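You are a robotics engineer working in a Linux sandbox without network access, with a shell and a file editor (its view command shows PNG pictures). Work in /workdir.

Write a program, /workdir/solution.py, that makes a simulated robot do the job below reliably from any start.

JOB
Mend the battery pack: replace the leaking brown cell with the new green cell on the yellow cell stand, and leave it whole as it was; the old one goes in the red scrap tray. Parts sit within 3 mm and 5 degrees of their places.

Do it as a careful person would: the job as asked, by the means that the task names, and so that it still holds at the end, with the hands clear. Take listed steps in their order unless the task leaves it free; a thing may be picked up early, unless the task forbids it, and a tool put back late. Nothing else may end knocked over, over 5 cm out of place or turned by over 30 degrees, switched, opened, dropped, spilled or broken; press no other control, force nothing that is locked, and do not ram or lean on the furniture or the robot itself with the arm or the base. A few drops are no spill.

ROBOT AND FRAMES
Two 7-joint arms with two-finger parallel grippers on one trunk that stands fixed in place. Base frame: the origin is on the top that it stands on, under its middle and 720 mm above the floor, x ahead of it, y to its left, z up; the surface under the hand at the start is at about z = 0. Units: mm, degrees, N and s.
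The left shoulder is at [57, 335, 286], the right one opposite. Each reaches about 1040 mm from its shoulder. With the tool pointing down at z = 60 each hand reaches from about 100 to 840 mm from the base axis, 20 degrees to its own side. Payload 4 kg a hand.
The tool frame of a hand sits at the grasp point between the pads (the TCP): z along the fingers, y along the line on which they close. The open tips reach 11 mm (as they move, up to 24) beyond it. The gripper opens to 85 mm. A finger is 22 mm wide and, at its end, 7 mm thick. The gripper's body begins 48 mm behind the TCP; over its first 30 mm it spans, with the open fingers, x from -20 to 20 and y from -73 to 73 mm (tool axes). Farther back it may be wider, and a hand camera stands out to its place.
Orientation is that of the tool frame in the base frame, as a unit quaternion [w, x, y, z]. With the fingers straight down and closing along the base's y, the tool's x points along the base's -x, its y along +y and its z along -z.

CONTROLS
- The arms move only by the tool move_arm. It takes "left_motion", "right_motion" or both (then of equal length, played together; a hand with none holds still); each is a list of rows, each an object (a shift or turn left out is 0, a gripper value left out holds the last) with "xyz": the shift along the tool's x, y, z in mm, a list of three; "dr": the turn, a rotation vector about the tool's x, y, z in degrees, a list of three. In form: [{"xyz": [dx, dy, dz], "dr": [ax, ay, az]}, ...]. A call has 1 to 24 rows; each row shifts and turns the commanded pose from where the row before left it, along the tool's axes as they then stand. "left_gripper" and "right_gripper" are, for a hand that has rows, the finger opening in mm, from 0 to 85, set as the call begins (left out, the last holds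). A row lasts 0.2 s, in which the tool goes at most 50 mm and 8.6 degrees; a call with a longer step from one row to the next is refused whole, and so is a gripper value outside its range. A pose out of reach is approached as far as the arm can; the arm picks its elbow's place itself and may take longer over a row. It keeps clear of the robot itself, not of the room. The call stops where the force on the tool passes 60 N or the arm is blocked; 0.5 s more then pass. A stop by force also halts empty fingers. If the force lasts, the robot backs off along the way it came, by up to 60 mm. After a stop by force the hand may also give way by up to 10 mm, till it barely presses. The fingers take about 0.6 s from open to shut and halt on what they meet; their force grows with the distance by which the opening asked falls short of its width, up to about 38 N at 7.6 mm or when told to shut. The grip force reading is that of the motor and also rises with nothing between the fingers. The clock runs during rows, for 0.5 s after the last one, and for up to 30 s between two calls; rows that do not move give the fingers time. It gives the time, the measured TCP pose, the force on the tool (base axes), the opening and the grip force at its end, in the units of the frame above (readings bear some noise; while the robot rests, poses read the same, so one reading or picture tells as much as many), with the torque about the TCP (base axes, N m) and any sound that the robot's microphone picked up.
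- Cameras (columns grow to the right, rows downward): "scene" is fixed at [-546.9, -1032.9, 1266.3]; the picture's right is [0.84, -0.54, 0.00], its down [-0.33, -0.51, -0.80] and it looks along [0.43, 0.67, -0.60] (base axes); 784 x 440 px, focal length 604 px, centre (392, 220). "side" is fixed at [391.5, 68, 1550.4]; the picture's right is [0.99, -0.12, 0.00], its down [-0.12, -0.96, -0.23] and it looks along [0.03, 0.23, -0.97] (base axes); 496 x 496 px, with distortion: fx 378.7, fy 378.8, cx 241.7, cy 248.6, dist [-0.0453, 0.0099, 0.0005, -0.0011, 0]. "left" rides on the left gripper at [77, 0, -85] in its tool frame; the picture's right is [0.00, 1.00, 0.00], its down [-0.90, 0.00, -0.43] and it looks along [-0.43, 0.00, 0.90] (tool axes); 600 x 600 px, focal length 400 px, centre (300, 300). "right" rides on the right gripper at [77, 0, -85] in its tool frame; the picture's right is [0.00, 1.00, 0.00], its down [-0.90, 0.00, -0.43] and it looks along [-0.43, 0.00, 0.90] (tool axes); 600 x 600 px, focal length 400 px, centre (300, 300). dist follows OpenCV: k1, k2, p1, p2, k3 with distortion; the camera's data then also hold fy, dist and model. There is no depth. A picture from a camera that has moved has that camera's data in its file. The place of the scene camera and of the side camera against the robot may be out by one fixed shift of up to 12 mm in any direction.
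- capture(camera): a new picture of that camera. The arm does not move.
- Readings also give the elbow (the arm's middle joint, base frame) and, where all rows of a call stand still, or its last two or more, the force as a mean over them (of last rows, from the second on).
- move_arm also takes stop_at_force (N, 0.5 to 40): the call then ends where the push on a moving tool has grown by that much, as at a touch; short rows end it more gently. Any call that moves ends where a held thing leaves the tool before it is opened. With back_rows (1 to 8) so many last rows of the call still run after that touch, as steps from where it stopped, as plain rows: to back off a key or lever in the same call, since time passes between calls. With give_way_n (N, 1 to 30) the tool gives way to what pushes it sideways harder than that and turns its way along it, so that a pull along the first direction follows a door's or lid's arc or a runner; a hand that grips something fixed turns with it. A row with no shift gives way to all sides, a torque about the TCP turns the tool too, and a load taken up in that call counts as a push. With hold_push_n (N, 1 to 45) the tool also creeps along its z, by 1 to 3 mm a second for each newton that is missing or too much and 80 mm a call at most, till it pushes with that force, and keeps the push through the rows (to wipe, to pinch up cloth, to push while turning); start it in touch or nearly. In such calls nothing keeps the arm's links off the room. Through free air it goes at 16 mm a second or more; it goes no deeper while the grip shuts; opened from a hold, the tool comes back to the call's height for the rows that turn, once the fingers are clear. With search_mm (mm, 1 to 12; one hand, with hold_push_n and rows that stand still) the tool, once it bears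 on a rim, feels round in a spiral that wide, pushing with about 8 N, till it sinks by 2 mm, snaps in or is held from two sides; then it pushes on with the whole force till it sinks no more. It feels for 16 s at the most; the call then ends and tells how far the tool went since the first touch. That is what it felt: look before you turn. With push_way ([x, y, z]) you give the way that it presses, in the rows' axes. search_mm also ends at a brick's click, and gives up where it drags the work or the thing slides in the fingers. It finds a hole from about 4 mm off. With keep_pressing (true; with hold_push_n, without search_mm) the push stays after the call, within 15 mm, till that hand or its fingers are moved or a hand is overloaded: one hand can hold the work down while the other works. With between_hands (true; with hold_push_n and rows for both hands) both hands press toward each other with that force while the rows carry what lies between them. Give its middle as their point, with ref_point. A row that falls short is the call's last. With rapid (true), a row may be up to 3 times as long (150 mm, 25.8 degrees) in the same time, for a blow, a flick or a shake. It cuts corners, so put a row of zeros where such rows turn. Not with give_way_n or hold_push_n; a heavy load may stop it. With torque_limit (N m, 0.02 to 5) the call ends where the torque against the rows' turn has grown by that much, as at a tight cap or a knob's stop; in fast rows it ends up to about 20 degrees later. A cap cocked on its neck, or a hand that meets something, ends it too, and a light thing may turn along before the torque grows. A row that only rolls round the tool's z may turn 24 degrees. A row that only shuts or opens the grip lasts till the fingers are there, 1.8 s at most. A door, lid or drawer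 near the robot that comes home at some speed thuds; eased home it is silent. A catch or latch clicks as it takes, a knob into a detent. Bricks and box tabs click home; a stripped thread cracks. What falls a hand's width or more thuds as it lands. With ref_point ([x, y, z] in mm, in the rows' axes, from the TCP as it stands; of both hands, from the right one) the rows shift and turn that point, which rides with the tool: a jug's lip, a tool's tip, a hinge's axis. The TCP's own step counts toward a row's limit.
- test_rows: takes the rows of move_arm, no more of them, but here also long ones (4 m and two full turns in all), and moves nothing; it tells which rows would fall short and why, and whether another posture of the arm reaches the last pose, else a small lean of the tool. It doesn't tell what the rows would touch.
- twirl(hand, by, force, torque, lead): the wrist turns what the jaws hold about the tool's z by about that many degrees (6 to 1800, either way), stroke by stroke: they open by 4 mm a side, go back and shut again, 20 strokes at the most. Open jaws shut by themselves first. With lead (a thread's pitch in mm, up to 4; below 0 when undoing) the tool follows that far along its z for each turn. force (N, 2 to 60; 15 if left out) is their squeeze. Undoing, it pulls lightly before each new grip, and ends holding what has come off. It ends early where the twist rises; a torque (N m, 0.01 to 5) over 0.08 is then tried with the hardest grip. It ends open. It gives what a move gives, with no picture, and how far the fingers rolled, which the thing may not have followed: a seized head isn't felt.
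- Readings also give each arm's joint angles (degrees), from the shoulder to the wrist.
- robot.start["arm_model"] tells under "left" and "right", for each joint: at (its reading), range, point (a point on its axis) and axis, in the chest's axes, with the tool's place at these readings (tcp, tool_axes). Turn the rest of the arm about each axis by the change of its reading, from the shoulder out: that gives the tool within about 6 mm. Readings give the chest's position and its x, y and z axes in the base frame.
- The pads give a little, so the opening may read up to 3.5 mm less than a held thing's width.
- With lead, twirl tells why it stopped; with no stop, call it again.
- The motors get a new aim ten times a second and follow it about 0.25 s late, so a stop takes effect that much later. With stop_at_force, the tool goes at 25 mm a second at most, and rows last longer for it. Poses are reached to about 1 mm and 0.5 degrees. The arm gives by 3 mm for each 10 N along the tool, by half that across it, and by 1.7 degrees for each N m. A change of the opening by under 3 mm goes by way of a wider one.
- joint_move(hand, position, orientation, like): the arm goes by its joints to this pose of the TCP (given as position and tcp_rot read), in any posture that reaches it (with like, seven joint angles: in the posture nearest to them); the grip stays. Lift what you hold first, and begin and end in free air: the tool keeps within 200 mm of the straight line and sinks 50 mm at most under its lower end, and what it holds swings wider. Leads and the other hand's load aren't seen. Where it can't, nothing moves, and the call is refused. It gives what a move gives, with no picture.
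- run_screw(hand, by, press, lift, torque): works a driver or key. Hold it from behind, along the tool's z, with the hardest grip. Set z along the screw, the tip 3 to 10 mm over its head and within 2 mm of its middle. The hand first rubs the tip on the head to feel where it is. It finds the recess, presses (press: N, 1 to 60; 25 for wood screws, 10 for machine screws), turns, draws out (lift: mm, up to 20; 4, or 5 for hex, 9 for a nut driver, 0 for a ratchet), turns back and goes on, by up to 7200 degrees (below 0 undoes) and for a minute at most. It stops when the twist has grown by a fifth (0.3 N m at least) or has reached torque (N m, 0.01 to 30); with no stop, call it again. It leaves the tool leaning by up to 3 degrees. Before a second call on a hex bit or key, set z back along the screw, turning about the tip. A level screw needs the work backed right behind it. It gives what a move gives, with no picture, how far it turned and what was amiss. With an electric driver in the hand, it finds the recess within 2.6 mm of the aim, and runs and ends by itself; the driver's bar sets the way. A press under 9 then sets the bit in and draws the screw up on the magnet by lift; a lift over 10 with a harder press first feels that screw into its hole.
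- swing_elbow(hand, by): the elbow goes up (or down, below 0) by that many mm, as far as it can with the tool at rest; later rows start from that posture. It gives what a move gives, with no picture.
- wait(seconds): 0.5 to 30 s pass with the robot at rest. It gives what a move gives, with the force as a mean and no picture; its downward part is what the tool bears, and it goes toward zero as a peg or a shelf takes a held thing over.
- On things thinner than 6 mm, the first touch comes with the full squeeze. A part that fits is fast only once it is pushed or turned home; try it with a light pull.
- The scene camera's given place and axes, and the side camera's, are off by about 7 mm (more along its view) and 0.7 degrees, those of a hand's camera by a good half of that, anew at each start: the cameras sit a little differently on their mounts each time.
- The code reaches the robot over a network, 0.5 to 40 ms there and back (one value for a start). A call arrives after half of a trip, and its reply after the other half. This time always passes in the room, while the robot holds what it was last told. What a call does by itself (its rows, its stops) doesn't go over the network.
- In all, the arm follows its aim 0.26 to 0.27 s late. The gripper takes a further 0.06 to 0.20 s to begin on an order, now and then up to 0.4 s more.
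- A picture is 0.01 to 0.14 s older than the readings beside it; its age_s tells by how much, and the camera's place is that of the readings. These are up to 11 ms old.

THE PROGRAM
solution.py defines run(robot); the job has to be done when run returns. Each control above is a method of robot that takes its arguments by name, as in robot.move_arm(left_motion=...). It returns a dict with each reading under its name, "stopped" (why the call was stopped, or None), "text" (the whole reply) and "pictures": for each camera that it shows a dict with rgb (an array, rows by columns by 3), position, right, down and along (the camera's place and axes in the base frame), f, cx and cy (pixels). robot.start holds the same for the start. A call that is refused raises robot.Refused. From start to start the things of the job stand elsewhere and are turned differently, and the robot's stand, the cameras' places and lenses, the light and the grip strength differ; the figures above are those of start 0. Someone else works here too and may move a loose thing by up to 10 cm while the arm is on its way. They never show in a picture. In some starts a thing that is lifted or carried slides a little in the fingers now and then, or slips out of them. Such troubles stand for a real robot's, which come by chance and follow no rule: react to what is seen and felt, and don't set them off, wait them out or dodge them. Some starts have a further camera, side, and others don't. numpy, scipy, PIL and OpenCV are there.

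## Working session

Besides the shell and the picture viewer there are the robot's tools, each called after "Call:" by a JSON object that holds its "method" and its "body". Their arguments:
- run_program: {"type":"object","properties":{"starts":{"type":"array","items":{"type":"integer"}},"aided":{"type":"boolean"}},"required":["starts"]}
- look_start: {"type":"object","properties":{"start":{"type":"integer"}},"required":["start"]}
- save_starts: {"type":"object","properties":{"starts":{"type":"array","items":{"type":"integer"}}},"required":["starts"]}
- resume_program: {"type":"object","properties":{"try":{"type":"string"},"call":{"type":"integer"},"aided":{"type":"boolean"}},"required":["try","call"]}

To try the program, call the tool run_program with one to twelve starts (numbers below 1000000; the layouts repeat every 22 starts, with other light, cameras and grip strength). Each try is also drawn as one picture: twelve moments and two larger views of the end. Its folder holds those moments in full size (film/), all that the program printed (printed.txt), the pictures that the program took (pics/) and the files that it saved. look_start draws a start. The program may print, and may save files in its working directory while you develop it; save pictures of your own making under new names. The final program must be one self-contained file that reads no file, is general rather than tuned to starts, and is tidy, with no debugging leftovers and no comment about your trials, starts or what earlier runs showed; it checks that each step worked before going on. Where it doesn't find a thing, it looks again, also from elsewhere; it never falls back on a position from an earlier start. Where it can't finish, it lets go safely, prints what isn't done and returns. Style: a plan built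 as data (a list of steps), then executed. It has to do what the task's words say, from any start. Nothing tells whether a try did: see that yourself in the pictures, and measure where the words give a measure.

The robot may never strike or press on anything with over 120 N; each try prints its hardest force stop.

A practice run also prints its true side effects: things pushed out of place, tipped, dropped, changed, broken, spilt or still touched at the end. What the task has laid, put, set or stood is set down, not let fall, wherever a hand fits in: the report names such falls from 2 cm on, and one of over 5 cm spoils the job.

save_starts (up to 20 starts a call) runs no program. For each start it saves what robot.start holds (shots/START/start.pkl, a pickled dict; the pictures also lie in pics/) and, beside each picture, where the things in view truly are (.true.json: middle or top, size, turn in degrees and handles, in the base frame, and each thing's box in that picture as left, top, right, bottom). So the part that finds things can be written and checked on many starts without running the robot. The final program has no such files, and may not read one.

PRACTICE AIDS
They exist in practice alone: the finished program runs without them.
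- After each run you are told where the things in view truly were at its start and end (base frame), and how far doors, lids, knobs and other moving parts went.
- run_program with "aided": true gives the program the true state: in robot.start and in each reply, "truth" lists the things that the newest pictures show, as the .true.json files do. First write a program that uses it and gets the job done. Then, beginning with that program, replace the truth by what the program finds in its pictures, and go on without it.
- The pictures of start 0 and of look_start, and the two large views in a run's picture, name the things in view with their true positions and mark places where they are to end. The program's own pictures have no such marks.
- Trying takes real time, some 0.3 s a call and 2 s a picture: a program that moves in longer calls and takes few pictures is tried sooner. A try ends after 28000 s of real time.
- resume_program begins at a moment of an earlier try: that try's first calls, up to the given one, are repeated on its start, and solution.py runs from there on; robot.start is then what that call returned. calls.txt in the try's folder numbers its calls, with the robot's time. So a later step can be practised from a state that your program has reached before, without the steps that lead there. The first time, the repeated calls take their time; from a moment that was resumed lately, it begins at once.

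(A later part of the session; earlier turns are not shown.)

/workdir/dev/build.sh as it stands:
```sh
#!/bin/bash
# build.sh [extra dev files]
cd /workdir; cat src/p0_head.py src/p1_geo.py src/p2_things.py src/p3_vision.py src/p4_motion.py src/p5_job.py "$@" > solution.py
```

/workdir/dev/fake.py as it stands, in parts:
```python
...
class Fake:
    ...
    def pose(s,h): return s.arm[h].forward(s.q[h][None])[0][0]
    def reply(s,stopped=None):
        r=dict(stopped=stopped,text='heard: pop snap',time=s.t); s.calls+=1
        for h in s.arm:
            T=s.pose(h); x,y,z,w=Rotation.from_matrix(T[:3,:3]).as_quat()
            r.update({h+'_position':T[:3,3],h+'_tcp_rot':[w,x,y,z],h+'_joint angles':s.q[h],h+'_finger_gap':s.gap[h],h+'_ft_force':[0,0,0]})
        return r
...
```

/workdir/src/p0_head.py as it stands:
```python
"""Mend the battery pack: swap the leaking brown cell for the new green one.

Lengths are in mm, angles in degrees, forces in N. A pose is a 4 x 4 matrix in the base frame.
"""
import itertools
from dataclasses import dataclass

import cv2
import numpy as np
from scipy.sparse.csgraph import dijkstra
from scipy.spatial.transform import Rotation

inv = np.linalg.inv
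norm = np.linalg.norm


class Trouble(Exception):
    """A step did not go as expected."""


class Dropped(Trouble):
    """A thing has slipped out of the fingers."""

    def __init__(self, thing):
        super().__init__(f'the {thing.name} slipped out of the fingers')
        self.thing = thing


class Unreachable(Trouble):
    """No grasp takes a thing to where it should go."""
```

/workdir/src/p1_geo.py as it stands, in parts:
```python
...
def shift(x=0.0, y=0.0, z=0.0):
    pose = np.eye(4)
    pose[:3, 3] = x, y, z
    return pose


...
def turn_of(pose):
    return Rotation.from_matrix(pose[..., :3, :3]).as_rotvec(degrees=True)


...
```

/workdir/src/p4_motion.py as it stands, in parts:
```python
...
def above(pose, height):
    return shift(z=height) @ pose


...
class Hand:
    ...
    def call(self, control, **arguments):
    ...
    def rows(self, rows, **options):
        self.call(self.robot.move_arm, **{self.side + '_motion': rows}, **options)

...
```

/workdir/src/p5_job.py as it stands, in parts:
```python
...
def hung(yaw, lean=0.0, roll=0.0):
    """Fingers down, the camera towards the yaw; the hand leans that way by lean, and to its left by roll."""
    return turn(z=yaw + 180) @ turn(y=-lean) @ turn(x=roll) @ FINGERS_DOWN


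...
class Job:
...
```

Call:
{"method": "run_program", "body": {"starts": [1,3,4,5,7,8], "aided": true}}

```text
start 1: the program ran to its end; ended at 307 s after 166 calls; force stops 0; side effects: bp cover is still touched; picture: runs/019_start1/film.png
truly, at the start (base frame, mm): battery pack case middle [126.0, 15.0, 39.0], turned -111.0 degrees; green cell middle [242.0, -5.0, 33.0], turned 158.0 degrees; pack cover middle [132.0, 31.0, 61.0], turned -111.0 degrees; red scrap tray top [60.0, -170.0, 3.0], turned -90.0 degrees; leaflet middle [396.0, 69.0, 133.0], turned -88.0 degrees; yellow cell stand middle [180.0, -125.0, 10.0], turned -90.0 degrees
truly, at the end (base frame, mm): battery pack case middle [125.0, 16.0, 39.0], turned -112.0 degrees; green cell middle [149.0, 75.0, 37.0], turned -112.0 degrees; green cell middle [140.0, 54.0, 37.0], turned -112.0 degrees; green cell middle [132.0, 32.0, 37.0], turned -112.0 degrees; green cell middle [124.0, 10.0, 37.0], turned -132.0 degrees; green cell middle [115.0, -11.0, 37.0], turned -112.0 degrees; blue contact board middle [132.0, 32.0, 76.0], turned -112.0 degrees; pack cover middle [59.0, 92.0, 175.0], turned -111.0 degrees; leaking brown cell middle [55.0, -186.0, 12.0], turned 139.0 degrees; red scrap tray top [60.0, -170.0, 3.0], turned -90.0 degrees; yellow cell stand middle [180.0, -125.0, 10.0], turned -90.0 degrees; red scrap tray middle [60.0, -170.0, 12.0], turned -90.0 degrees; leaflet middle [396.0, 69.0, 133.0], turned -88.0 degrees; spares drawer middle [56.0, 120.0, -164.0], slid to 0.0 (shut 0.0, open 280.0)
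truly, parts that move: spares drawer slides from 0 (shut) to 280 (open) mm: 0 at the start, 0 to 0 on the way, 0 at the end; tool drawer slides from 0 (shut) to 280 (open) mm: 0 at the start, 0 to 0 on the way, 0 at the end
32.5] err [-0.5 -0.5 -0.5] yaw 9.0/158.0 tilt 0.0/0
  #18 new cell 0.74 n91 [241.7  -5.3  32.5] err [-0.3 -0.3 -0.5] yaw -1.4/158.0 tilt 0.0/0
  #19 new cell 0.83 n102 [241.6  -5.1  32.5] err [-0.4 -0.1 -0.5] yaw -2.1/158.0 tilt 0.0/0
   grasp right new cell gap 18.1 tcp [241.2  -4.5  63.1] lean 0 F[ 0.2 -0.2 -0.1]
  #20 held new cell 0.77 n85 d [ 0.3  0.7 -0.3  0.3 -0.2 -0. ] [ 88.5  58.  134.3] err [0.5 0.  0.3] yaw 68.7/-132.0 tilt 0.4/0
  #20 case 0.93 n276 [126.1  15.5  39. ] err [ 0.1 -0.5 -0. ] yaw -111.0/-111.0 tilt 0.0/0
   t230 right [123.9   9.9  67.1] F[ 0.5  0.4 -0.2] gap 18.1 touch
== fit the contact board t233
  #21 board 0.95 n219 [ 330.1 -250.2    7. ] err [ 0.1 -0.2 -0. ] yaw -179.8/-180.0 tilt 0.0/0
solution.py:1325: RuntimeWarning: invalid value encountered in arccos
  _grasp(self, thing); print(f'   grasp {self.side} {thing.name} gap {self.gap} tcp {self.pose[:3, 3]} lean {np.degrees(np.arccos(-self.pose[2, 2])):.0f} F{self.force}')
   grasp right board gap 16.1 tcp [ 329.7 -249.8   29.2] lean nan F[-0.  -0.2  0.2]
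  #22 held board 0.89 n154 d [ 0.6  0.3 -0.3 -0.1 -0.5 -0.3] [196.8   7.1 138.9] err [-0.2 -0.9 -0.1] yaw -110.8/-111.0 tilt 0.5/0
  #22 case 0.98 n286 [125.5  15.   39. ] err [-0.5 -1.  -0. ] yaw -111.5/-112.0 tilt 0.0/0
   t260 right [131.6  32.3  98.6] F[-0.5 -0.2  0.4] gap 16.1 touch
== fit the cover t263
  #23 cover 0.98 n235 [ 80.  174.4  31. ] err [-0.  -0.6  0. ] yaw -150.1/-150.0 tilt 0.0/0
   grasp right cover gap 41.9 tcp [ 97.  184.   57.1] lean 0 F[-0.   0.   0.2]
  #24 held cover 0.92 n134 d [-0.5 -0.3 -0.   0.1 -0.1  0.1] [216.2  -0.9 133.2] err [ 0.2 -0.9  0.2] yaw -111.8/-112.0 tilt 0.3/0
  #24 case 1.00 n139 [125.4  15.1  39. ] err [ 0.4 -0.9  0. ] yaw -111.6/-112.0 tilt 0.0/0
   t287 right [139.8  49.8 127.7] F[-0.6 -0.4  0.2] gap 41.9 touch
fit the cover: the cover stuck 41 mm above its seat
== fit the cover t291
  #25 held cover 0.91 n132 d [ 0.   0.  -0.   0.1 -0.  -0. ] [215.9  -1.1 132.4] err [-0.1 -1.1 -0.6] yaw -111.4/-111.0 tilt 0.2/0
  #25 case 1.00 n159 [125.2  15.   39. ] err [ 0.2 -1.   0. ] yaw -111.5/-112.0 tilt 0.0/0
   t300 right [138.7  48.2 128. ] F[ 0.5 -1.6  1. ] gap 41.9 touch
fit the cover: the cover stuck 41 mm above its seat
== fit the cover t304
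  #26 held cover 0.97 n141 d [-0.1 -0.   0.  -0.1  0.1 -0.2] [ 58.1  91.8 162.4] err [ 0.1 -0.2 -0.6] yaw -111.3/-111.0 tilt 0.1/0
  #26 case NOT SEEN
fit the cover: the case is not where it was
Not done: fit the cover; take the hands away

start 3: the program ran to its end; ended at 297 s after 163 calls; force stops 0; side effects: none; picture: runs/019_start3/film.png
truly, at the start (base frame, mm): battery pack case middle [175.0, 170.0, 39.0], turned -88.0 degrees; green cell middle [209.0, -7.0, 33.0], turned -6.0 degrees; pack cover middle [174.0, 187.0, 61.0], turned -88.0 degrees; red scrap tray top [60.0, -170.0, 3.0], turned -90.0 degrees; leaflet middle [400.0, 99.0, 133.0], turned -90.0 degrees; soldering station switch middle [764.0, 669.0, 47.0], slid to 0.0 (shut 0.0, open 8.0); yellow cell stand middle [180.0, -125.0, 10.0], turned -90.0 degrees; soldering station plug middle [774.0, 500.0, 20.0], turned 90.0 degrees; soldering heat dial middle [808.0, 667.0, 48.0], turned to 0.0 degrees (shut 0.0, open 120.0); soldering station middle [788.0, 635.0, 12.0], turned -180.0 degrees; soldering station cord middle [818.0, 516.0, 38.0]
truly, at the end (base frame, mm): battery pack case middle [174.0, 170.0, 39.0], turned -88.0 degrees; pack cover middle [173.0, 188.0, 61.0], turned -88.0 degrees; leaking brown cell middle [51.0, -175.0, 12.0], turned -39.0 degrees; red scrap tray top [60.0, -170.0, 3.0], turned -90.0 degrees; alcohol bottle cap middle [280.0, -660.0, 117.0], turned 90.0 degrees; parts washing cup middle [320.0, -560.0, 25.0], turned 90.0 degrees; cleaning alcohol bottle middle [280.0, -660.0, 58.0], turned 90.0 degrees; dusting brush middle [148.0, -515.0, 4.0], turned 10.0 degrees; blackened fuse middle [150.0, -400.0, 3.0], turned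 100.0 degrees
truly, parts that move: soldering station switch slides from 0 (shut) to 8 (open) mm: 0 at the start, 0 to 0 on the way, 0 at the end; soldering heat dial turns from 0 (shut) to 120 (open) degrees: 0 at the start, 0 to 0 on the way, 0 at the end; spares drawer slides from 0 (shut) to 280 (open) mm: 0 at the start, 0 to 0 on the way, 0 at the end; tool drawer slides from 0 (shut) to 280 (open) mm: 0 at the start, 0 to 0 on the way, 0 at the end

   t148 right [ 55.7 150.2  28.5] F[ 0.   0.2 -0.8] gap 16.1 touch
== find the leaking cell t151
  #14 case 0.96 n231 [174.8 170.3  39. ] err [-0.2  0.3 -0. ] yaw -87.7/-88.0 tilt 0.0/0
== put the leaking cell in the scrap tray t155
  #15 case 0.98 n250 [174.2 170.3  39. ] err [-0.8  0.3 -0. ] yaw -87.6/-88.0 tilt 0.0/0
   grasp right old cell gap 17.4 tcp [175.2 162.1  67. ] lean 13 F[0.  0.1 0.1]
  #16 held old cell 0.64 n58 d [-0.4  0.8  1.5  0.1  2.7  0. ] [  53.5 -169.1   68.7] err [-0.5 -0.1 -0.3] yaw -129.1/-129.0 tilt 59.2/59
   t182 right [  71.2 -147.3   43.4] F[0.3 0.4 1. ] gap 17.4 touch
== stand the new cell upright t185
== fit the new cell t185
  #17 new cell 0.93 n115 [209.5  -7.5  32.5] err [ 0.5 -0.5 -0.5] yaw -36.7/-6.0 tilt 0.0/0
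   grasp right new cell gap 18.3 tcp [209.4  -7.5  62.6] lean 0 F[0.1 0.2 0.1]
  #18 held new cell 0.62 n67 d [-0.1  0.2 -0.2  0.1  0.  -0. ] [224.3 166.9 134.6] err [ 0.3 -0.1 -0.4] yaw -87.7/23.0 tilt 0.3/0
  #18 case 0.96 n159 [174.1 170.4  39. ] err [ 0.1  0.4 -0. ] yaw -87.9/-88.0 tilt 0.0/0
   t212 right [174.1 164.6  66.4] F[0.3 0.5 0.9] gap 18.3 touch
== fit the contact board t214
  #19 board 1.00 n230 [ 54.9 150.    7. ] err [-0.1  0.   0. ] yaw -60.0/-60.0 tilt 0.0/0
   grasp right board gap 15.9 tcp [ 55.4 149.7  29.7] lean 0 F[ 0.1 -0.1  0.1]
  #20 held board 1.00 n169 d [ 0.3  0.5 -1.  -0.2 -0.2 -0.1] [245.4 161.1 109.6] err [0.4 0.1 0.6] yaw -87.7/-88.0 tilt 0.6/1
  #20 case 0.97 n193 [174.1 170.3  39. ] err [ 0.1  0.3 -0. ] yaw -88.0/-88.0 tilt 0.0/0
   t236 right [172.8 186.8  98.6] F[1.  0.1 0.8] gap 15.9 touch
== fit the cover t238
  #21 cover 1.00 n240 [ 354.8 -200.2   31. ] err [ 0.8 -0.2  0. ] yaw -179.9/-180.0 tilt 0.0/0
   grasp right cover gap 41.9 tcp [ 354.1 -200.2   57.4] lean 0 F[-0.1  0.1  0.2]
  #22 held cover 0.93 n169 d [-0.3  0.3  0.   0.1  0.1  0. ] [264.7 161.1 133.3] err [0.7 0.1 0.3] yaw -88.1/-88.0 tilt 0.1/0
  #22 case 0.98 n202 [173.8 170.1  39. ] err [-0.2  0.1 -0. ] yaw -88.2/-88.0 tilt 0.0/0
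   t271 right [172.9 186.9 127.5] F[-0.1  1.4 -0.3] gap 41.9 touch
fit the cover: the cover stuck 40 mm above its seat
== fit the cover t275
  #23 held cover 0.91 n162 d [-0.6 -0.   0.2 -0.   0.1  0. ] [264.2 160.2 132.4] err [ 0.2 -0.8 -0.6] yaw -88.1/-88.0 tilt 0.2/0
  #23 case 0.98 n170 [174.4 170.2  39. ] err [ 0.4  0.2 -0. ] yaw -88.1/-88.0 tilt 0.0/0
   t287 right [173.1 187.5  87.7] F[ 0.2  0.1 -2. ] gap 41.9 touch heard: snap
== take the hands away t290
The pack is mended.

start 4: the program ran to its end; ended at 231 s after 111 calls; force stops 0; side effects: bp cover is still touched; picture: runs/019_start4/film.png
truly, at the start (base frame, mm): battery pack case middle [116.0, 212.0, 39.0], turned -15.0 degrees; green cell middle [124.0, -107.0, 33.0], turned -178.0 degrees; pack cover middle [99.0, 217.0, 61.0], turned -15.0 degrees; red scrap tray top [129.0, 7.0, 3.0], turned 95.0 degrees; leaflet middle [383.0, 181.0, 133.0], turned -84.0 degrees; soldering station switch middle [764.0, 669.0, 47.0], slid to 0.0 (shut 0.0, open 8.0); soldering station plug middle [774.0, 500.0, 20.0], turned 90.0 degrees; soldering station middle [788.0, 635.0, 12.0], turned 180.0 degrees; soldering heat dial middle [808.0, 667.0, 48.0], turned to 0.0 degrees (shut 0.0, open 120.0); soldering station cord middle [818.0, 515.0, 38.0]; red scrap tray middle [129.0, 7.0, 12.0], turned 95.0 degrees; yellow cell stand middle [180.0, -125.0, 10.0], turned -90.0 degrees
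truly, at the end (base frame, mm): battery pack case middle [116.0, 213.0, 39.0], turned -15.0 degrees; green cell middle [124.0, -107.0, 33.0], turned -178.0 degrees; blue contact board middle [99.0, 217.0, 76.0], turned -15.0 degrees; pack cover middle [358.0, -171.0, 170.0], turned 29.0 degrees; red scrap tray top [129.0, 7.0, 3.0], turned 95.0 degrees; yellow cell stand middle [180.0, -125.0, 10.0], turned -90.0 degrees; red scrap tray middle [129.0, 7.0, 12.0], turned 95.0 degrees; alcohol bottle cap middle [280.0, -660.0, 117.0], turned 90.0 degrees; leaflet middle [383.0, 181.0, 133.0], turned -84.0 degrees; blackened fuse middle [150.0, -400.0, 3.0], turned 100.0 degrees; parts washing cup middle [320.0, -560.0, 25.0], turned 90.0 degrees; glass fuse middle [100.0, -400.0, 3.0], turned 100.0 degrees; cleaning alcohol bottle middle [280.0, -660.0, 58.0], turned 90.0 degrees; dusting brush middle [148.0, -515.0, 4.0], turned 10.0 degrees
truly, parts that move: soldering station switch slides from 0 (shut) to 8 (open) mm: 0 at the start, 0 to 0 on the way, 0 at the end; soldering heat dial turns from 0 (shut) to 120 (open) degrees: 0 at the start, 0 to 0 on the way, 0 at the end; spares drawer slides from 0 (shut) to 280 (open) mm: 0 at the start, 0 to 0 on the way, 0 at the end; tool drawer slides from 0 (shut) to 280 (open) mm: 0 at the start, 0 to 0 on the way, 0 at the end
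ck 0.77 n342 [102.6 214.5  61. ] err [ 3.6 -2.5  0. ] yaw -15.4/-15.0 tilt 0.0/0
  #7 pack NOT SEEN
calibrate the hand camera: the pack is not where it was
== calibrate the hand camera t28
  #8 pack 0.65 n155 [102.2 218.7  61. ] err [ 3.2  1.7 -0. ] yaw -15.5/-15.0 tilt 0.0/0
  #9 pack 0.75 n337 [102.6 214.7  61. ] err [ 3.6 -2.3  0. ] yaw -15.4/-15.0 tilt 0.0/0
  #10 pack 0.52 n196 [103.8 218.6  61. ] err [ 4.8  1.6 -0. ] yaw -15.9/-15.0 tilt 0.0/0
  #11 pack 0.59 n209 [ 97.7 216.   61. ] err [-1.3 -1.   0. ] yaw -15.5/-15.0 tilt 0.0/0
  #12 pack 0.87 n293 [100.6 213.7  61. ] err [ 1.6 -3.3  0. ] yaw -15.3/-15.0 tilt 0.0/0
  #13 pack 0.59 n293 [ 98.8 217.3  61. ] err [-0.2  0.3  0. ] yaw -15.8/-15.0 tilt 0.0/0
  mount [0.06, -2.23, 3.87, 0.18, -0.08, -0.14] [ 99.6 216.9  61. ] err [ 0.6 -0.1 -0. ] yaw -15.4/-15.0 tilt 0.0/0
== look at the new cell t49
  #14 new cell 1.00 n105 [ 123.8 -107.    32.5] err [-0.2 -0.  -0.5] yaw -21.6/-178.0 tilt 0.0/0
== pull the cover off t54
  #15 pack 0.95 n487 [ 99.6 216.6  61. ] err [ 0.6 -0.4 -0. ] yaw -15.5/-15.0 tilt 0.0/0
   left check 0.7851002865329513 274 [-2.4  1.3 -8.6 -0.4  1.6  0.4]
pull the cover off: the pack has been moved
   t107 right [191.2 177.7 182.6] F[-0.5 -0.7 -3. ] gap 0.1 touch
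== pull the cover off t110
  #17 pack 0.69 n289 [ 99.4 217.   61. ] err [ 0.4 -0.  -0. ] yaw -15.5/-15.0 tilt 0.0/0
   left check 0.7705382436260623 272 [-1.7  1.1 -8.5 -0.4  1.5  0.4]
   grasp left cover gap 41.8 tcp [107.4 215.   88.9] lean 36 F[ 0.1 -0.3  0.2]
   t154 right [194.5 180.2  46.4] F[0.4 0.5 0.1] gap 0.1 touch
   t158 left [107.4 214.8  99.7] F[ 1.4 -1.  -0.2] gap 41.8  heard: pop
== set the cover aside t176
  #19 held cover 0.84 n128 d [-2.1 -2.5  9.7  0.6  0.6 -0.5] [ 352.5 -179.5   67.1] err [-1.5 -4.5 -8.9] yaw 30.7/30.0 tilt 0.8/0
set the cover aside: the cover did not touch down
== set the cover aside t198
  #20 held cover 0.85 n129 d [ 0.1 -0.  -0.  -0.  -0.1  0. ] [ 354.6 -175.    75.6] err [-2.4 -5.  -9.4] yaw 30.1/30.0 tilt 0.1/1
set the cover aside: the cover did not touch down
== set the cover aside t215
  #21 held cover 0.85 n129 d [ 0. -0. -0. -0. -0. -0.] [ 355.2 -175.4   75.5] err [-1.8 -4.4 -9.5] yaw 30.1/29.0 tilt 0.1/1
set the cover aside: the cover did not touch down
Not done: set the cover aside; set the contact board aside; find the leaking cell; put the leaking cell in the scrap tray; stand the new cell upright; fit the new cell; fit the contact board; fit the cover; take the hands away

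start 5: the program ran to its end; ended at 294 s after 160 calls; force stops 0; side effects: none; picture: runs/019_start5/film.png
truly, at the start (base frame, mm): battery pack case middle [121.0, 44.0, 39.0], turned -88.0 degrees; green cell middle [153.0, -203.0, 33.0], turned -57.0 degrees; pack cover middle [121.0, 61.0, 61.0], turned -88.0 degrees; red scrap tray top [60.0, -170.0, 3.0], turned -90.0 degrees; leaflet middle [393.0, 188.0, 133.0], turned -78.0 degrees; yellow cell stand middle [180.0, -125.0, 10.0], turned -90.0 degrees
truly, at the end (base frame, mm): battery pack case middle [121.0, 44.0, 39.0], turned -88.0 degrees; green cell middle [120.0, 107.0, 37.0], turned -88.0 degrees; green cell middle [120.0, 84.0, 37.0], turned -88.0 degrees; green cell middle [121.0, 61.0, 37.0], turned -88.0 degrees; green cell middle [123.0, 15.0, 37.0], turned -88.0 degrees; blue contact board middle [121.0, 61.0, 76.0], turned -88.0 degrees; pack cover middle [121.0, 61.0, 61.0], turned -88.0 degrees; leaking brown cell middle [61.0, -190.0, 12.0], turned 140.0 degrees; red scrap tray top [60.0, -170.0, 3.0], turned -90.0 degrees; alcohol bottle cap middle [280.0, -660.0, 117.0], turned 90.0 degrees; parts washing cup middle [320.0, -560.0, 25.0], turned 90.0 degrees; cleaning alcohol bottle middle [280.0, -660.0, 58.0], turned 90.0 degrees; dusting brush middle [148.0, -515.0, 4.0], turned 10.0 degrees; blackened fuse middle [150.0, -400.0, 3.0], turned 100.0 degrees
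truly, parts that move: spares drawer slides from 0 (shut) to 280 (open) mm: 0 at the start, 0 to 0 on the way, 0 at the end; tool drawer slides from 0 (shut) to 280 (open) mm: 0 at the start, 0 to 0 on the way, 0 at the end
225.9  29.2] F[ 0.4 -0.4  1.2] gap 16.3 touch
== find the leaking cell t142
  #14 case 0.96 n234 [121.1  43.7  39. ] err [ 0.1 -0.3 -0. ] yaw -88.3/-88.0 tilt 0.0/0
== put the leaking cell in the scrap tray t147
  #15 case 1.00 n185 [121.2  45.3  39. ] err [ 0.2  1.3 -0. ] yaw -88.2/-88.0 tilt 0.0/0
   grasp right old cell gap 17.5 tcp [120.8  43.3  66.3] lean 25 F[ 0.1  0.3 -0.1]
  #16 held old cell 0.65 n84 d [-1.9 -0.2  0.9  0.1 -0.7 -0. ] [  58.9 -173.6   69. ] err [-0.1  0.4 -1. ] yaw 50.1/51.0 tilt 61.6/62
   t179 right [  72.4 -155.9   42.9] F[0.1 0.6 0.7] gap 17.5 touch
== stand the new cell upright t182
== fit the new cell t182
  #17 new cell 0.81 n124 [ 153.4 -203.5   32.5] err [ 0.4 -0.5 -0.5] yaw -27.2/-57.0 tilt 0.0/0
   grasp right new cell gap 18.0 tcp [ 154.3 -200.5   60.9] lean 25 F[-0.   0.   0.2]
  #18 held new cell 0.58 n76 d [-0.1  0.2  0.3 -0.  -0.3  0. ] [169.4 100.4 133.8] err [ 0.4 -0.6 -0.2] yaw -88.1/-38.0 tilt 0.5/0
  #18 case 0.97 n174 [121.3  44.2  39. ] err [ 0.3  0.2 -0. ] yaw -88.2/-88.0 tilt 0.0/0
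   t218 right [120.9  40.8  64.8] F[-0.5  0.5  1. ] gap 18.0 touch
== fit the contact board t221
  #19 board 0.92 n204 [129.6 225.3   7. ] err [-0.4 -0.7  0. ] yaw 179.7/180.0 tilt 0.0/0
   grasp right board gap 16.2 tcp [134.4 225.2  29.9] lean 12 F[-0.   0.1  0.3]
  #20 held board 1.00 n160 d [ 0.   0.5 -0.8 -0.1 -0.1  0.3] [191.3  63.7 109.8] err [ 0.3 -0.3  0.8] yaw -88.6/-88.0 tilt 0.4/0
  #20 case 0.88 n200 [121.1  43.9  39. ] err [ 0.1 -0.1 -0. ] yaw -88.2/-88.0 tilt 0.0/0
   t246 right [120.6  67.3 106.9] F[-0.4 -1.1  0.5] gap 16.2 touch
fit the contact board: the board stuck 9 mm above its seat
== fit the contact board t252
  #21 held board 1.00 n159 d [-0.   0.  -0.   0.   0.  -0.1] [191.7  63.2 108.9] err [0.7 0.2 0.9] yaw -88.2/-88.0 tilt 0.1/0
  #21 case 0.72 n159 [121.6  44.6  39. ] err [ 0.6  0.6 -0. ] yaw -88.3/-88.0 tilt 0.0/0
   t258 right [120.2  66.6  99. ] F[0.2 0.  1. ] gap 16.2 touch
== fit the cover t261
  #22 cover 0.86 n207 [226.6  45.2  31. ] err [0.6 0.2 0. ] yaw -89.7/-90.0 tilt 0.0/0
   grasp right cover gap 42.1 tcp [226.1  65.7  57.1] lean 0 F[ 0.2 -0.2  0.2]
  #23 held cover 0.80 n121 d [-0.5 -0.1  0.2  0.1  0.4  0.1] [211.2  34.3 132.9] err [ 0.2  0.3 -0.1] yaw -88.6/-88.0 tilt 0.2/0
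  #23 case 0.81 n122 [121.4  44.7  39. ] err [ 0.4  0.7 -0. ] yaw -88.3/-88.0 tilt 0.0/0
   t285 right [120.2  82.   87.2] F[ 0.5  0.7 -0.2] gap 42.1 touch heard: snap
== take the hands away t287
The pack is mended.

start 7: the program ran to its end; ended at 90 s after 44 calls; force stops 0; side effects: none; picture: runs/019_start7/film.png
truly, at the start (base frame, mm): battery pack case middle [188.0, 126.0, 39.0], turned -97.0 degrees; green cell middle [202.0, -196.0, 33.0], turned -131.0 degrees; pack cover middle [190.0, 143.0, 61.0], turned -97.0 degrees; red scrap tray top [60.0, -170.0, 3.0], turned -90.0 degrees; soldering station plug middle [774.0, 500.0, 20.0], turned 90.0 degrees; leaflet middle [363.0, 210.0, 133.0], turned -86.0 degrees; soldering station cord middle [818.0, 515.0, 38.0]; soldering station middle [788.0, 635.0, 12.0], turned 180.0 degrees; yellow cell stand middle [180.0, -125.0, 10.0], turned -90.0 degrees; film-wrapped thermostat middle [904.0, 619.0, 76.0], turned 94.0 degrees
truly, at the end (base frame, mm): battery pack case middle [188.0, 126.0, 39.0], turned -97.0 degrees; green cell middle [202.0, -196.0, 33.0], turned -131.0 degrees; pack cover middle [190.0, 143.0, 61.0], turned -97.0 degrees; red scrap tray top [60.0, -170.0, 3.0], turned -90.0 degrees; leaflet middle [363.0, 210.0, 133.0], turned -86.0 degrees; yellow cell stand middle [180.0, -125.0, 10.0], turned -90.0 degrees; spares drawer middle [56.0, 120.0, -164.0], slid to 0.0 (shut 0.0, open 280.0); red scrap tray middle [60.0, -170.0, 12.0], turned -90.0 degrees
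truly, parts that move: spares drawer slides from 0 (shut) to 280 (open) mm: 0 at the start, 0 to 0 on the way, 0 at the end
== raise the hands t0
== find the things on the bench t6
  #1 leaflet 0.91 n218 [378.2 216.  130.8] err [15.2  6.  -2.2] yaw 3.8/-86.0 tilt 28.8/0
  #1 pack 0.79 n174 [197.6 148.   61. ] err [ 7.6  5.  -0. ] yaw -96.7/-97.0 tilt 0.0/0
  #1 tray 0.88 n111 [  69.1 -162.3    3. ] err [9.1 7.7 0. ] yaw 90.0/-90.0 tilt 0.0/None
  #1 new cell 0.65 n33 [ 209.6 -188.4   32.5] err [ 7.6  7.6 -0.5] yaw -3.4/-131.0 tilt 0.0/0
  #1 stand 0.97 n57 [ 188.4 -118.5   10. ] err [8.4 6.5 0. ] yaw -0.4/-90.0 tilt 0.0/0
== calibrate the hand camera t13
  #3 pack 0.73 n259 [196.4 144.7  61. ] err [6.4 1.7 0. ] yaw -96.6/-97.0 tilt 0.0/0
  #4 pack 0.66 n285 [196.4 144.8  61. ] err [6.4 1.8 0. ] yaw -96.9/-97.0 tilt 0.0/0
  #5 pack 0.51 n111 [193.6 140.5  61. ] err [ 3.6 -2.5  0. ] yaw -96.7/-97.0 tilt 0.0/0
  #6 pack NOT SEEN
calibrate the hand camera: the pack is not where it was
== calibrate the hand camera t34
  #7 pack 0.79 n177 [196.7 148.   61. ] err [6.7 5.  0. ] yaw -96.8/-97.0 tilt 0.0/0
  #8 pack 0.66 n234 [196.4 145.2  61. ] err [6.4 2.2 0. ] yaw -96.6/-97.0 tilt 0.0/0
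  #9 pack 0.66 n287 [196.  144.9  61. ] err [6.  1.9 0. ] yaw -96.8/-97.0 tilt 0.0/0
  #10 pack 0.52 n111 [193.2 140.5  61. ] err [ 3.2 -2.5  0. ] yaw -96.7/-97.0 tilt 0.0/0
  #11 pack NOT SEEN
calibrate the hand camera: the pack is not where it was
== calibrate the hand camera t62
  #12 pack 0.79 n173 [197.  147.6  61. ] err [ 7.   4.6 -0. ] yaw -96.8/-97.0 tilt 0.0/0
  #13 pack 0.70 n250 [196.2 145.6  61. ] err [ 6.2  2.6 -0. ] yaw -96.6/-97.0 tilt 0.0/0
  #14 pack 0.66 n284 [196.1 145.1  61. ] err [ 6.1  2.1 -0. ] yaw -96.8/-97.0 tilt 0.0/0
  #15 pack 0.52 n111 [193.3 140.5  61. ] err [ 3.3 -2.5 -0. ] yaw -96.7/-97.0 tilt 0.0/0
  #16 pack NOT SEEN
calibrate the hand camera: the pack is not where it was
Not done: calibrate the hand camera; look at the new cell; pull the cover off; set the cover aside; set the contact board aside; find the leaking cell; put the leaking cell in the scrap tray; stand the new cell upright; fit the new cell; fit the contact board; fit the cover; take the hands away

start 8: the program ran to its end; ended at 199 s after 88 calls; force stops 0; side effects: none; picture: runs/019_start8/film.png
truly, at the start (base frame, mm): battery pack case middle [144.0, 59.0, 39.0], turned -45.0 degrees; green cell middle [101.0, 212.0, 33.0], turned -91.0 degrees; pack cover middle [132.0, 72.0, 61.0], turned -45.0 degrees; red scrap tray top [60.0, -170.0, 3.0], turned -90.0 degrees; leaflet middle [406.0, 78.0, 133.0], turned -108.0 degrees; yellow cell stand middle [180.0, -125.0, 10.0], turned -90.0 degrees; soldering station plug middle [774.0, 500.0, 20.0], turned 90.0 degrees
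truly, at the end (base frame, mm): battery pack case middle [144.0, 59.0, 39.0], turned -45.0 degrees; green cell middle [101.0, 212.0, 33.0], turned -91.0 degrees; pack cover middle [132.0, 72.0, 61.0], turned -45.0 degrees; red scrap tray top [60.0, -170.0, 3.0], turned -90.0 degrees; yellow cell stand middle [180.0, -125.0, 10.0], turned -90.0 degrees; leaflet middle [406.0, 78.0, 133.0], turned -108.0 degrees; red scrap tray middle [60.0, -170.0, 12.0], turned -90.0 degrees; spares drawer middle [56.0, 120.0, -164.0], slid to 0.0 (shut 0.0, open 280.0)
truly, parts that move: spares drawer slides from 0 (shut) to 280 (open) mm: 0 at the start, 0 to 0 on the way, 0 at the end
== raise the hands t0
== find the things on the bench t9
  #1 leaflet 0.99 n168 [416.8  73.3 130.8] err [10.8 -4.7 -2.2] yaw -17.5/-108.0 tilt 28.8/0
  #1 pack 0.71 n168 [136.4  69.1  61. ] err [ 4.4 -2.9 -0. ] yaw -45.1/-45.0 tilt 0.0/0
  #1 tray 1.00 n127 [  64.5 -172.8    3. ] err [ 4.5 -2.8  0. ] yaw 89.7/-90.0 tilt 0.0/None
  #1 new cell NOT SEEN
  #1 stand 1.00 n59 [ 185.  -128.4   10. ] err [ 5.  -3.4  0. ] yaw -0.1/-90.0 tilt 0.0/0
  #2 new cell NOT SEEN
  #3 new cell 0.52 n22 [ 99.1 207.3  32.5] err [-1.9 -4.7 -0.5] yaw 10.9/-91.0 tilt 0.0/0
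== calibrate the hand camera t20
  #4 pack 0.72 n230 [136.1  71.   61. ] err [ 4.1 -1.   0. ] yaw -45.7/-45.0 tilt 0.0/0
  #5 pack 0.53 n232 [133.7  69.3  61. ] err [ 1.7 -2.7  0. ] yaw -45.0/-45.0 tilt 0.0/0
  #6 pack 0.59 n188 [133.1  66.5  61. ] err [ 1.1 -5.5  0. ] yaw -45.3/-45.0 tilt 0.0/0
  #7 pack 0.57 n201 [129.5  71.7  61. ] err [-2.5 -0.3 -0. ] yaw -45.5/-45.0 tilt 0.0/0
  #8 pack 0.79 n359 [128.2  72.2  61. ] err [-3.8  0.2 -0. ] yaw -45.2/-45.0 tilt 0.0/0
  mount [0.17, -2.39, -5.0, 0.07, 0.28, -0.01] [132.3  72.   61. ] err [ 0.3  0.  -0. ] yaw -45.1/-45.0 tilt 0.0/0
== look at the new cell t44
  #9 new cell 0.94 n90 [101.2 211.5  32.5] err [ 0.2 -0.5 -0.5] yaw 31.1/-91.0 tilt 0.0/0
== pull the cover off t48
  #10 pack 0.96 n333 [132.4  71.5  61. ] err [ 0.4 -0.5 -0. ] yaw -45.2/-45.0 tilt 0.0/0
   left check 0.9916666666666667 238 [ -2.5  -3.4 -14.2  -0.4  -0.2   0.3]
pull the cover off: the pack has been moved
== pull the cover off t93
  #12 pack 0.83 n317 [131.7  71.8  61. ] err [-0.3 -0.2 -0. ] yaw -45.1/-45.0 tilt 0.0/0
   left check 0.9875 237 [ -2.7  -3.9 -14.3  -0.4  -0.2   0.2]
pull the cover off: the pack has been moved
== pull the cover off t153
  #14 pack 0.94 n353 [132.4  71.5  61. ] err [ 0.4 -0.5  0. ] yaw -45.2/-45.0 tilt 0.0/0
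   left check 0.9875 237 [ -2.5  -3.5 -14.   -0.5  -0.2   0.3]
pull the cover off: the pack has been moved
Not done: pull the cover off; set the cover aside; set the contact board aside; find the leaking cell; put the leaking cell in the scrap tray; stand the new cell upright; fit the new cell; fit the contact board; fit the cover; take the hands away
```

```bash
cd /workdir; ls runs; cat dev/e9.py; head -60 runs/013_start19/printed.txt | cut -c1-200; sed -n 1,60p dev/lib0.py | cut -c1-220
```

```text
003_start0
004_start0
005_start20
006_start19
007_start19
008_start19
009_start19
010_start19
011_start19
012_start19
013_start19
014_start19
015_start5
016_start0
017_start0
018_start0
019_start1
019_start3
019_start4
019_start5
019_start7
019_start8
def run(robot):
    b=Bot(robot)
    a=-94; u=Rz(a)@[1,0,0]; v=Rz(a)@[0,1,0]; Z=np.array([0,0,1.])
    R=down(a)
    G=np.array([203.5,67.4,85.6])
    pr=b.pose('right')[0]; b.go('right',pr+[60,-60,150],None)
    for off,dy in ((v*1.2,0),(v*0,0),(v*0,0)):
        print('off',off,dy)
        R=down(a+dy)
        b.go('left',G+Z*60+off,R,step=15,quiet=True)
        b.go('left',G-Z*3+off,R,step=3,stop_at_force=3.5); nudge(b,'left',[0,0,0]); tr(b,'left',keys=('cover','case'))
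        if b.pose('left')[0][2]<89: break
        p=b.pose('left')[0]; b.go('left',[p[0],p[1],145],R,step=8,quiet=True)
    for i in range(12): nudge(b,'left',[0,0,-0.7])
    b.cmd['left']=b.pose('left')
    tr(b,'left',keys=('cover','case'))
    for i in range(9): nudge(b,'left',[0,0,1.5])
    tr(b,'left',keys=('cover','case'))
t=67.8 right [ 264.8 -112.8  194.8] err [ 1.4 -3.2 -5.3] None F [-0.6, -0.5, -0.1] T [0.01, 0.01, -0.02] gap 0.0 34.9 J [23.9, 15.6, -0.3, 117.8, -24.3, 62.0, -44.9] 
off [ 2.   -0.14  0.  ] 0
t=73.4 left [205.7  67.7  91.4] err [0.2  0.29 8.8 ] [-0.01 -0.16  0.03] F [0.3, -0.3, 0.0] T [0.0, 0.04, 0.01] gap 42.4 42.6 J [51.4, 21.8, -11.8, 130.4, 9.3, 28.5, -156.6] stopped in row 20 (left ha
t=74.5 L [206.5, 67.2, 91.4] [0.08, -0.16, 0.5] [0.06, 0.0, 0.0] 42.4 R [264.5, -112.6, 194.8] [-0.01, 0.15, 0.02] [-0.02, -0.02, 0.05] 0.0 
[('battery pack case', [201.0, 34.0, 39.0], -94.0, 0), ('pack cover', [205.0, 52.0, 67.0], -94.0, 0)]
off [-0.14 -2.    0.  ] 0
t=79.4 left [203.5  65.5 126.3] err [ 0.14 -0.05 43.7 ] [ 0.08 -0.08  0.03] F [0.4, 0.0, 1.0] T [0.13, 0.0, 0.0] gap 42.4 42.7 J [50.7, 16.8, -13.1, 127.5, 6.6, 36.3, -154.5] stopped in row 8 (left ha
t=80.5 L [203.5, 65.3, 126.3] [0.04, 0.37, 0.57] [0.09, 0.03, -0.02] 42.4 R [264.5, -112.6, 194.8] [0.01, -0.16, 0.15] [0.0, -0.02, -0.01] 0.0 
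[('battery pack case', [201.0, 34.0, 39.0], -94.0, 0), ('pack cover', [203.0, 50.0, 102.0], -94.0, 0)]
off [-0.28 -3.99  0.  ] 0
t=84.6 left [202.6  64.2 126.4] err [-0.62  0.64 43.8 ] [ 0.08 -0.08  0.03] F [-0.3, 1.1, 0.5] T [0.09, 0.01, 0.01] gap 42.4 42.4 J [51.2, 16.8, -12.8, 127.5, 6.4, 36.3, -154.6] stopped in row 9 (left
t=85.7 L [202.6, 64.0, 126.4] [0.01, 0.26, 0.58] [0.08, 0.02, 0.0] 42.4 R [264.5, -112.6, 194.8] [0.02, 0.13, 0.18] [-0.01, -0.01, -0.03] 0.0 
[('battery pack case', [201.0, 34.0, 39.0], -94.0, 0), ('pack cover', [201.0, 49.0, 102.0], -94.0, 0)]
off [ 3.99 -0.28  0.  ] 0
t=89.7 left [207.5  66.2 126.3] err [ 0.01 -1.07 43.7 ] [-0.32  0.17  0.03] F [-0.8, 1.0, 0.2] T [0.05, -0.04, 0.01] gap 42.4 42.3 J [49.9, 16.8, -12.6, 127.5, 5.6, 36.1, -152.5] stopped in row 8 (lef
t=90.8 L [207.6, 66.1, 126.5] [-0.2, 0.78, -0.62] [0.07, -0.02, 0.01] 42.4 R [264.6, -112.6, 194.8] [0.35, 0.08, -0.34] [0.04, -0.03, 0.01] 0.0 
[('battery pack case', [201.0, 34.0, 39.0], -94.0, 0), ('pack cover', [206.0, 50.0, 102.0], -94.0, 0)]
off [ 0. -0.  0.] 2.5
t=97.2 left [204.7  67.   91.2] err [ 1.2  -0.55  8.6 ] [ 0.    0.16 -0.44] F [0.2, -0.1, 1.6] T [0.01, 0.02, -0.02] gap 42.4 42.4 J [52.9, 21.8, -10.1, 130.4, 7.6, 28.4, -156.9] stopped in row 20 (le
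t=98.3 L [204.8, 66.9, 91.3] [-0.52, 0.44, 0.95] [-0.02, 0.05, -0.02] 42.4 R [264.6, -112.6, 194.8] [0.11, -0.06, -0.04] [0.02, -0.04, -0.01] 0.0 
[('battery pack case', [201.0, 34.0, 39.0], -94.0, 0), ('pack cover', [204.0, 51.0, 67.0], -92.0, 0)]
t=101.4 L [202.8, 68.2, 144.8] [0.03, 0.06, -0.78] [0.02, 0.0, 0.01] 42.4 R [264.5, -112.6, 194.9] [0.2, 0.05, -0.21] [0.01, 0.04, 0.03] 0.0 
t=102.5 L [203.1, 67.7, 144.1] [0.17, 0.08, -0.66] [0.03, 0.02, -0.02] 42.4 R [264.5, -112.6, 194.8] [0.22, -0.17, 0.19] [0.01, -0.02, -0.05] 0.0 
t=103.6 L [203.3, 67.1, 143.8] [0.07, -0.18, -0.6] [0.03, 0.0, -0.01] 42.4 R [264.5, -112.6, 194.8] [-0.14, -0.29, 0.1] [0.01, 0.0, -0.02] 0.0 
t=104.7 L [203.2, 66.8, 142.4] [-0.18, -0.17, -0.75] [0.02, -0.04, -0.02] 42.4 R [264.6, -112.6, 194.8] [-0.16, 0.05, 0.21] [-0.01, 0.01, 0.0] 0.0 
t=105.8 L [202.4, 67.4, 142.5] [0.28, 0.03, -0.57] [-0.01, 0.0, 0.01] 42.4 R [264.6, -112.6, 194.8] [-0.18, -0.16, 0.16] [0.0, 0.02, -0.02] 0.0 
t=107.0 L [203.2, 66.9, 142.1] [0.47, 0.44, 0.11] [-0.03, -0.04, 0.01] 42.4 R [264.5, -112.6, 194.8] [0.06, 0.38, 0.24] [0.01, -0.03, 0.02] 0.0 
t=108.1 L [203.3, 67.2, 140.5] [-0.06, -0.37, -0.59] [0.0, -0.02, 0.0] 42.4 R [264.5, -112.6, 194.8] [-0.26, 0.19, -0.16] [0.0, -0.01, -0.01] 0.0 
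t=109.2 L [203.3, 67.2, 140.6] [0.18, 0.03, -0.65] [0.03, 0.02, 0.02] 42.4 R [264.6, -112.6, 194.8] [0.46, -0.02, 0.04] [-0.02, 0.01, -0.01] 0.0 
t=110.3 L [203.3, 67.3, 139.2] [-0.1, -0.07, -0.56] [-0.02, -0.02, -0.01] 42.4 R [264.5, -112.6, 194.8] [0.01, 0.04, -0.06] [0.0, 0.01, 0.0] 0.0 
t=111.5 L [203.7, 68.1, 139.0] [-0.18, -0.03, -0.65] [0.02, 0.01, -0.03] 42.4 R [264.5, -112.6, 194.9] [0.26, 0.21, -0.21] [0.02, 0.0, 0.01] 0.0 
t=112.6 L [203.3, 67.2, 137.8] [-0.19, 0.1, -0.72] [0.03, -0.05, 0.02] 42.4 R [264.5, -112.6, 194.8] [0.02, -0.25, -0.3] [-0.02, 0.01, 0.01] 0.0 
t=113.7 L [203.3, 67.2, 136.3] [-0.04, 0.08, -0.93] [0.0, -0.01, 0.0] 42.4 R [264.5, -112.6, 194.8] [-0.07, 0.05, -0.18] [-0.03, -0.04, -0.01] 0.0 
[('battery pack case', [201.0, 34.0, 39.0], -94.0, 0), ('pack cover', [203.0, 52.0, 112.0], -92.0, 0)]
t=115.0 left [204.9  67.1 145.9] err [ 1.6 -0.1  1.6] [0.   0.   0.04] F [-0.3, 0.3, -0.6] T [0.01, 0.0, 0.01] gap 42.4 42.1 J [51.4, 13.8, -11.3, 126.1, 4.1, 40.3, -154.0] 
t=116.2 L [204.9, 67.2, 145.7] [-0.22, 0.02, -0.64] [-0.01, 0.03, -0.03] 42.4 R [264.6, -112.6, 194.8] [-0.03, 0.2, 0.15] [0.01, -0.03, 0.0] 0.0 
[('battery pack case', [201.0, 34.0, 39.0], -94.0, 0), ('pack cover', [204.0, 52.0, 121.0], -92.0, 0)]
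import numpy as np, cv2, pickle, time
from scipy.spatial.transform import Rotation as Rot
np.set_printoptions(precision=2, suppress=True, linewidth=200)

def quat_R(q): return Rot.from_quat([q[1],q[2],q[3],q[0]]).as_matrix()
def R_quat(R):
    q=Rot.from_matrix(R).as_quat(); return [float(q[3]),float(q[0]),float(q[1]),float(q[2])]
def Rz(a): return Rot.from_euler('z',a,degrees=True).as_matrix()
def Ry(a): return Rot.from_euler('y',a,degrees=True).as_matrix()
def Rx(a): return Rot.from_euler('x',a,degrees=True).as_matrix()
DOWN=np.diag([-1.,1.,-1.])
def down(yaw=0,pitch=0,roll=0): return Rz(yaw)@DOWN@Ry(pitch)@Rx(roll)
CAM=np.array([77.,0,-85])
class Bot:
    def __init__(s,robot):
        s.r=robot; s.last=robot.start; s.n=0; s.cmd={h:s.pose(h) for h in ('left','right')}
    def pose(s,h): return np.array(s.last[h+'_position'],float),quat_R(s.last[h+'_tcp_rot'])
    def rows(s,h,p,R,step=40,rstep=8,n=None):
        p0,R0=s.cmd[h]
        if R is None: R=R0
        rv=Rot.from_matrix(R0.T@R).as_rotvec()
        d=np.array(p,float)-p0
        if n is None: n=max(1,int(np.ceil(max(np.linalg.norm(d)/step,np.degrees(np.linalg.norm(rv))/rstep))))
        out=[]
        for i in range(n):
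            Ri=R0@Rot.from_rotvec(rv*i/n).as_matrix()
            out.append({'xyz':(Ri.T@d/n).tolist(),'dr':np.degrees(rv/n).tolist()})
        return out
    def go(s,h,p,R=None,grip=None,step=40,rstep=8,quiet=False,**kw):
        rows=s.rows(h,p,R,step,rstep)
        while rows:
            a={h+'_motion':rows[:24]}; rows=rows[24:]
            if grip is not None: a[h+'_gripper']=grip
            s.last=s.r.move_arm(**a,**kw)
            if s.last['stopped']: break
        m=s.pose(h)
        if s.last['stopped'] or np.linalg.norm(m[0]-p)>6 or 'hold_push_n' in kw: s.cmd[h]=m
        else: s.cmd[h]=(np.array(p,float),s.cmd[h][1] if R is None else R)
        if not quiet: s.say(h,p,R)
        return s.last
    def say(s,h,p=None,R=None):
        p1,R1=s.pose(h); L=s.last
        print(f"t={L['time']:.1f}",h,p1,'err',None if p is None else p1-p, None if R is None else np.degrees(Rot.from_matrix(R1@R.T).as_rotvec()),'F',L[h+'_ft_force'],'T',L[h+'_ft_torque'],'gap',L[h+'_finger_gap'],L[h+'_
    def grip(s,h,g):
        s.last=s.r.move_arm(**{h+'_motion':[{'xyz':[0,0,0]}],h+'_gripper':g}); s.say(h)
    def shot(s,cam,name=None):
        r=s.r.capture(camera=cam); p=r['pictures'][cam]
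        name=name or f'{s.n:02d}'; s.n+=1
        pickle.dump(dict(p,truth=r.get('truth'),state={k:v for k,v in s.last.items() if k not in('pictures','truth','arm_model')}),open(f'shot_{name}.pkl','wb'))
        return p
    def look(s,h,target,dist,yaw,pitch=0):
        R=down(yaw,pitch); al=R@np.array([-0.43,0,0.903])
        c=np.array(target,float)-al*dist
        return c-R@CAM,R
def truth(r):
    t=r['truth']
    if isinstance(t,dict): t=t.get('things',t)
    return t
def find(r,name):
    for t in truth(r):
```

```bash
cd /workdir; cat > dev/x1.py <<'E'

np.set_printoptions(precision=2, suppress=True, linewidth=200)
def run(robot):
    job=Job(robot); h=job.right
    def err(T): return np.r_[(h.pose-T)[:3,3],turn_of(h.pose@inv(T))]
    def jm(T):
        x,y,z,w=Rotation.from_matrix(T[:3,:3]).as_quat().tolist()
        h.call(robot.joint_move,hand='right',position=T[:3,3].tolist(),orientation=[w,x,y,z],like=h.q.tolist()); h.aim=T
    def stats(name,E):
        E=np.array(E); print(name,'mean',E.mean(0),'sd',E.std(0),'diff sd',np.diff(E,axis=0).std(0)[:3]/1.414,'t',h.reply['time']); 
    T=shift(300,-250,300)@hung(180); jm(T); T=shift(230,-230,200)@hung(180); jm(T)
    for name,d,n in (('zero',0,1),('0.02',.02,1),('0.3',.3,1),('3',3,1),('3x5',3,5)):
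        E=[]
        for i in range(10 if d else 4):
            s=(-1)**i; h.rows([{'xyz':[0,0,s*d]}]*n); h.aim=h.aim@shift(z=s*d*n); E.append(err(h.aim))
        stats(name,E)
    E=[]
    for i in range(10):
        s=(-1)**i; h.rows([{'xyz':[0,0,s*3]}]+[{'xyz':[0,0,0]}]*3); h.aim=h.aim@shift(z=s*3); E.append(err(h.aim))
    stats('3+zeros',E)
    for d in (0,3):
        E=[]
        for i in range(10):
            jm(above(T,d*(i%2))); E.append(err(h.aim))
        stats(f'jm{d}',E)
    for i in range(6):
        jm(T); P=h.pose; h.rows([{'xyz':[0,0,0]}]*2,hold_push_n=3); print('creep',err(P),err(T)[:2],h.reply['time'],h.reply['stopped'])
    print(h.reply['text'][:1500])
E
dev/build.sh dev/x1.py
```

```text
(no output)
```

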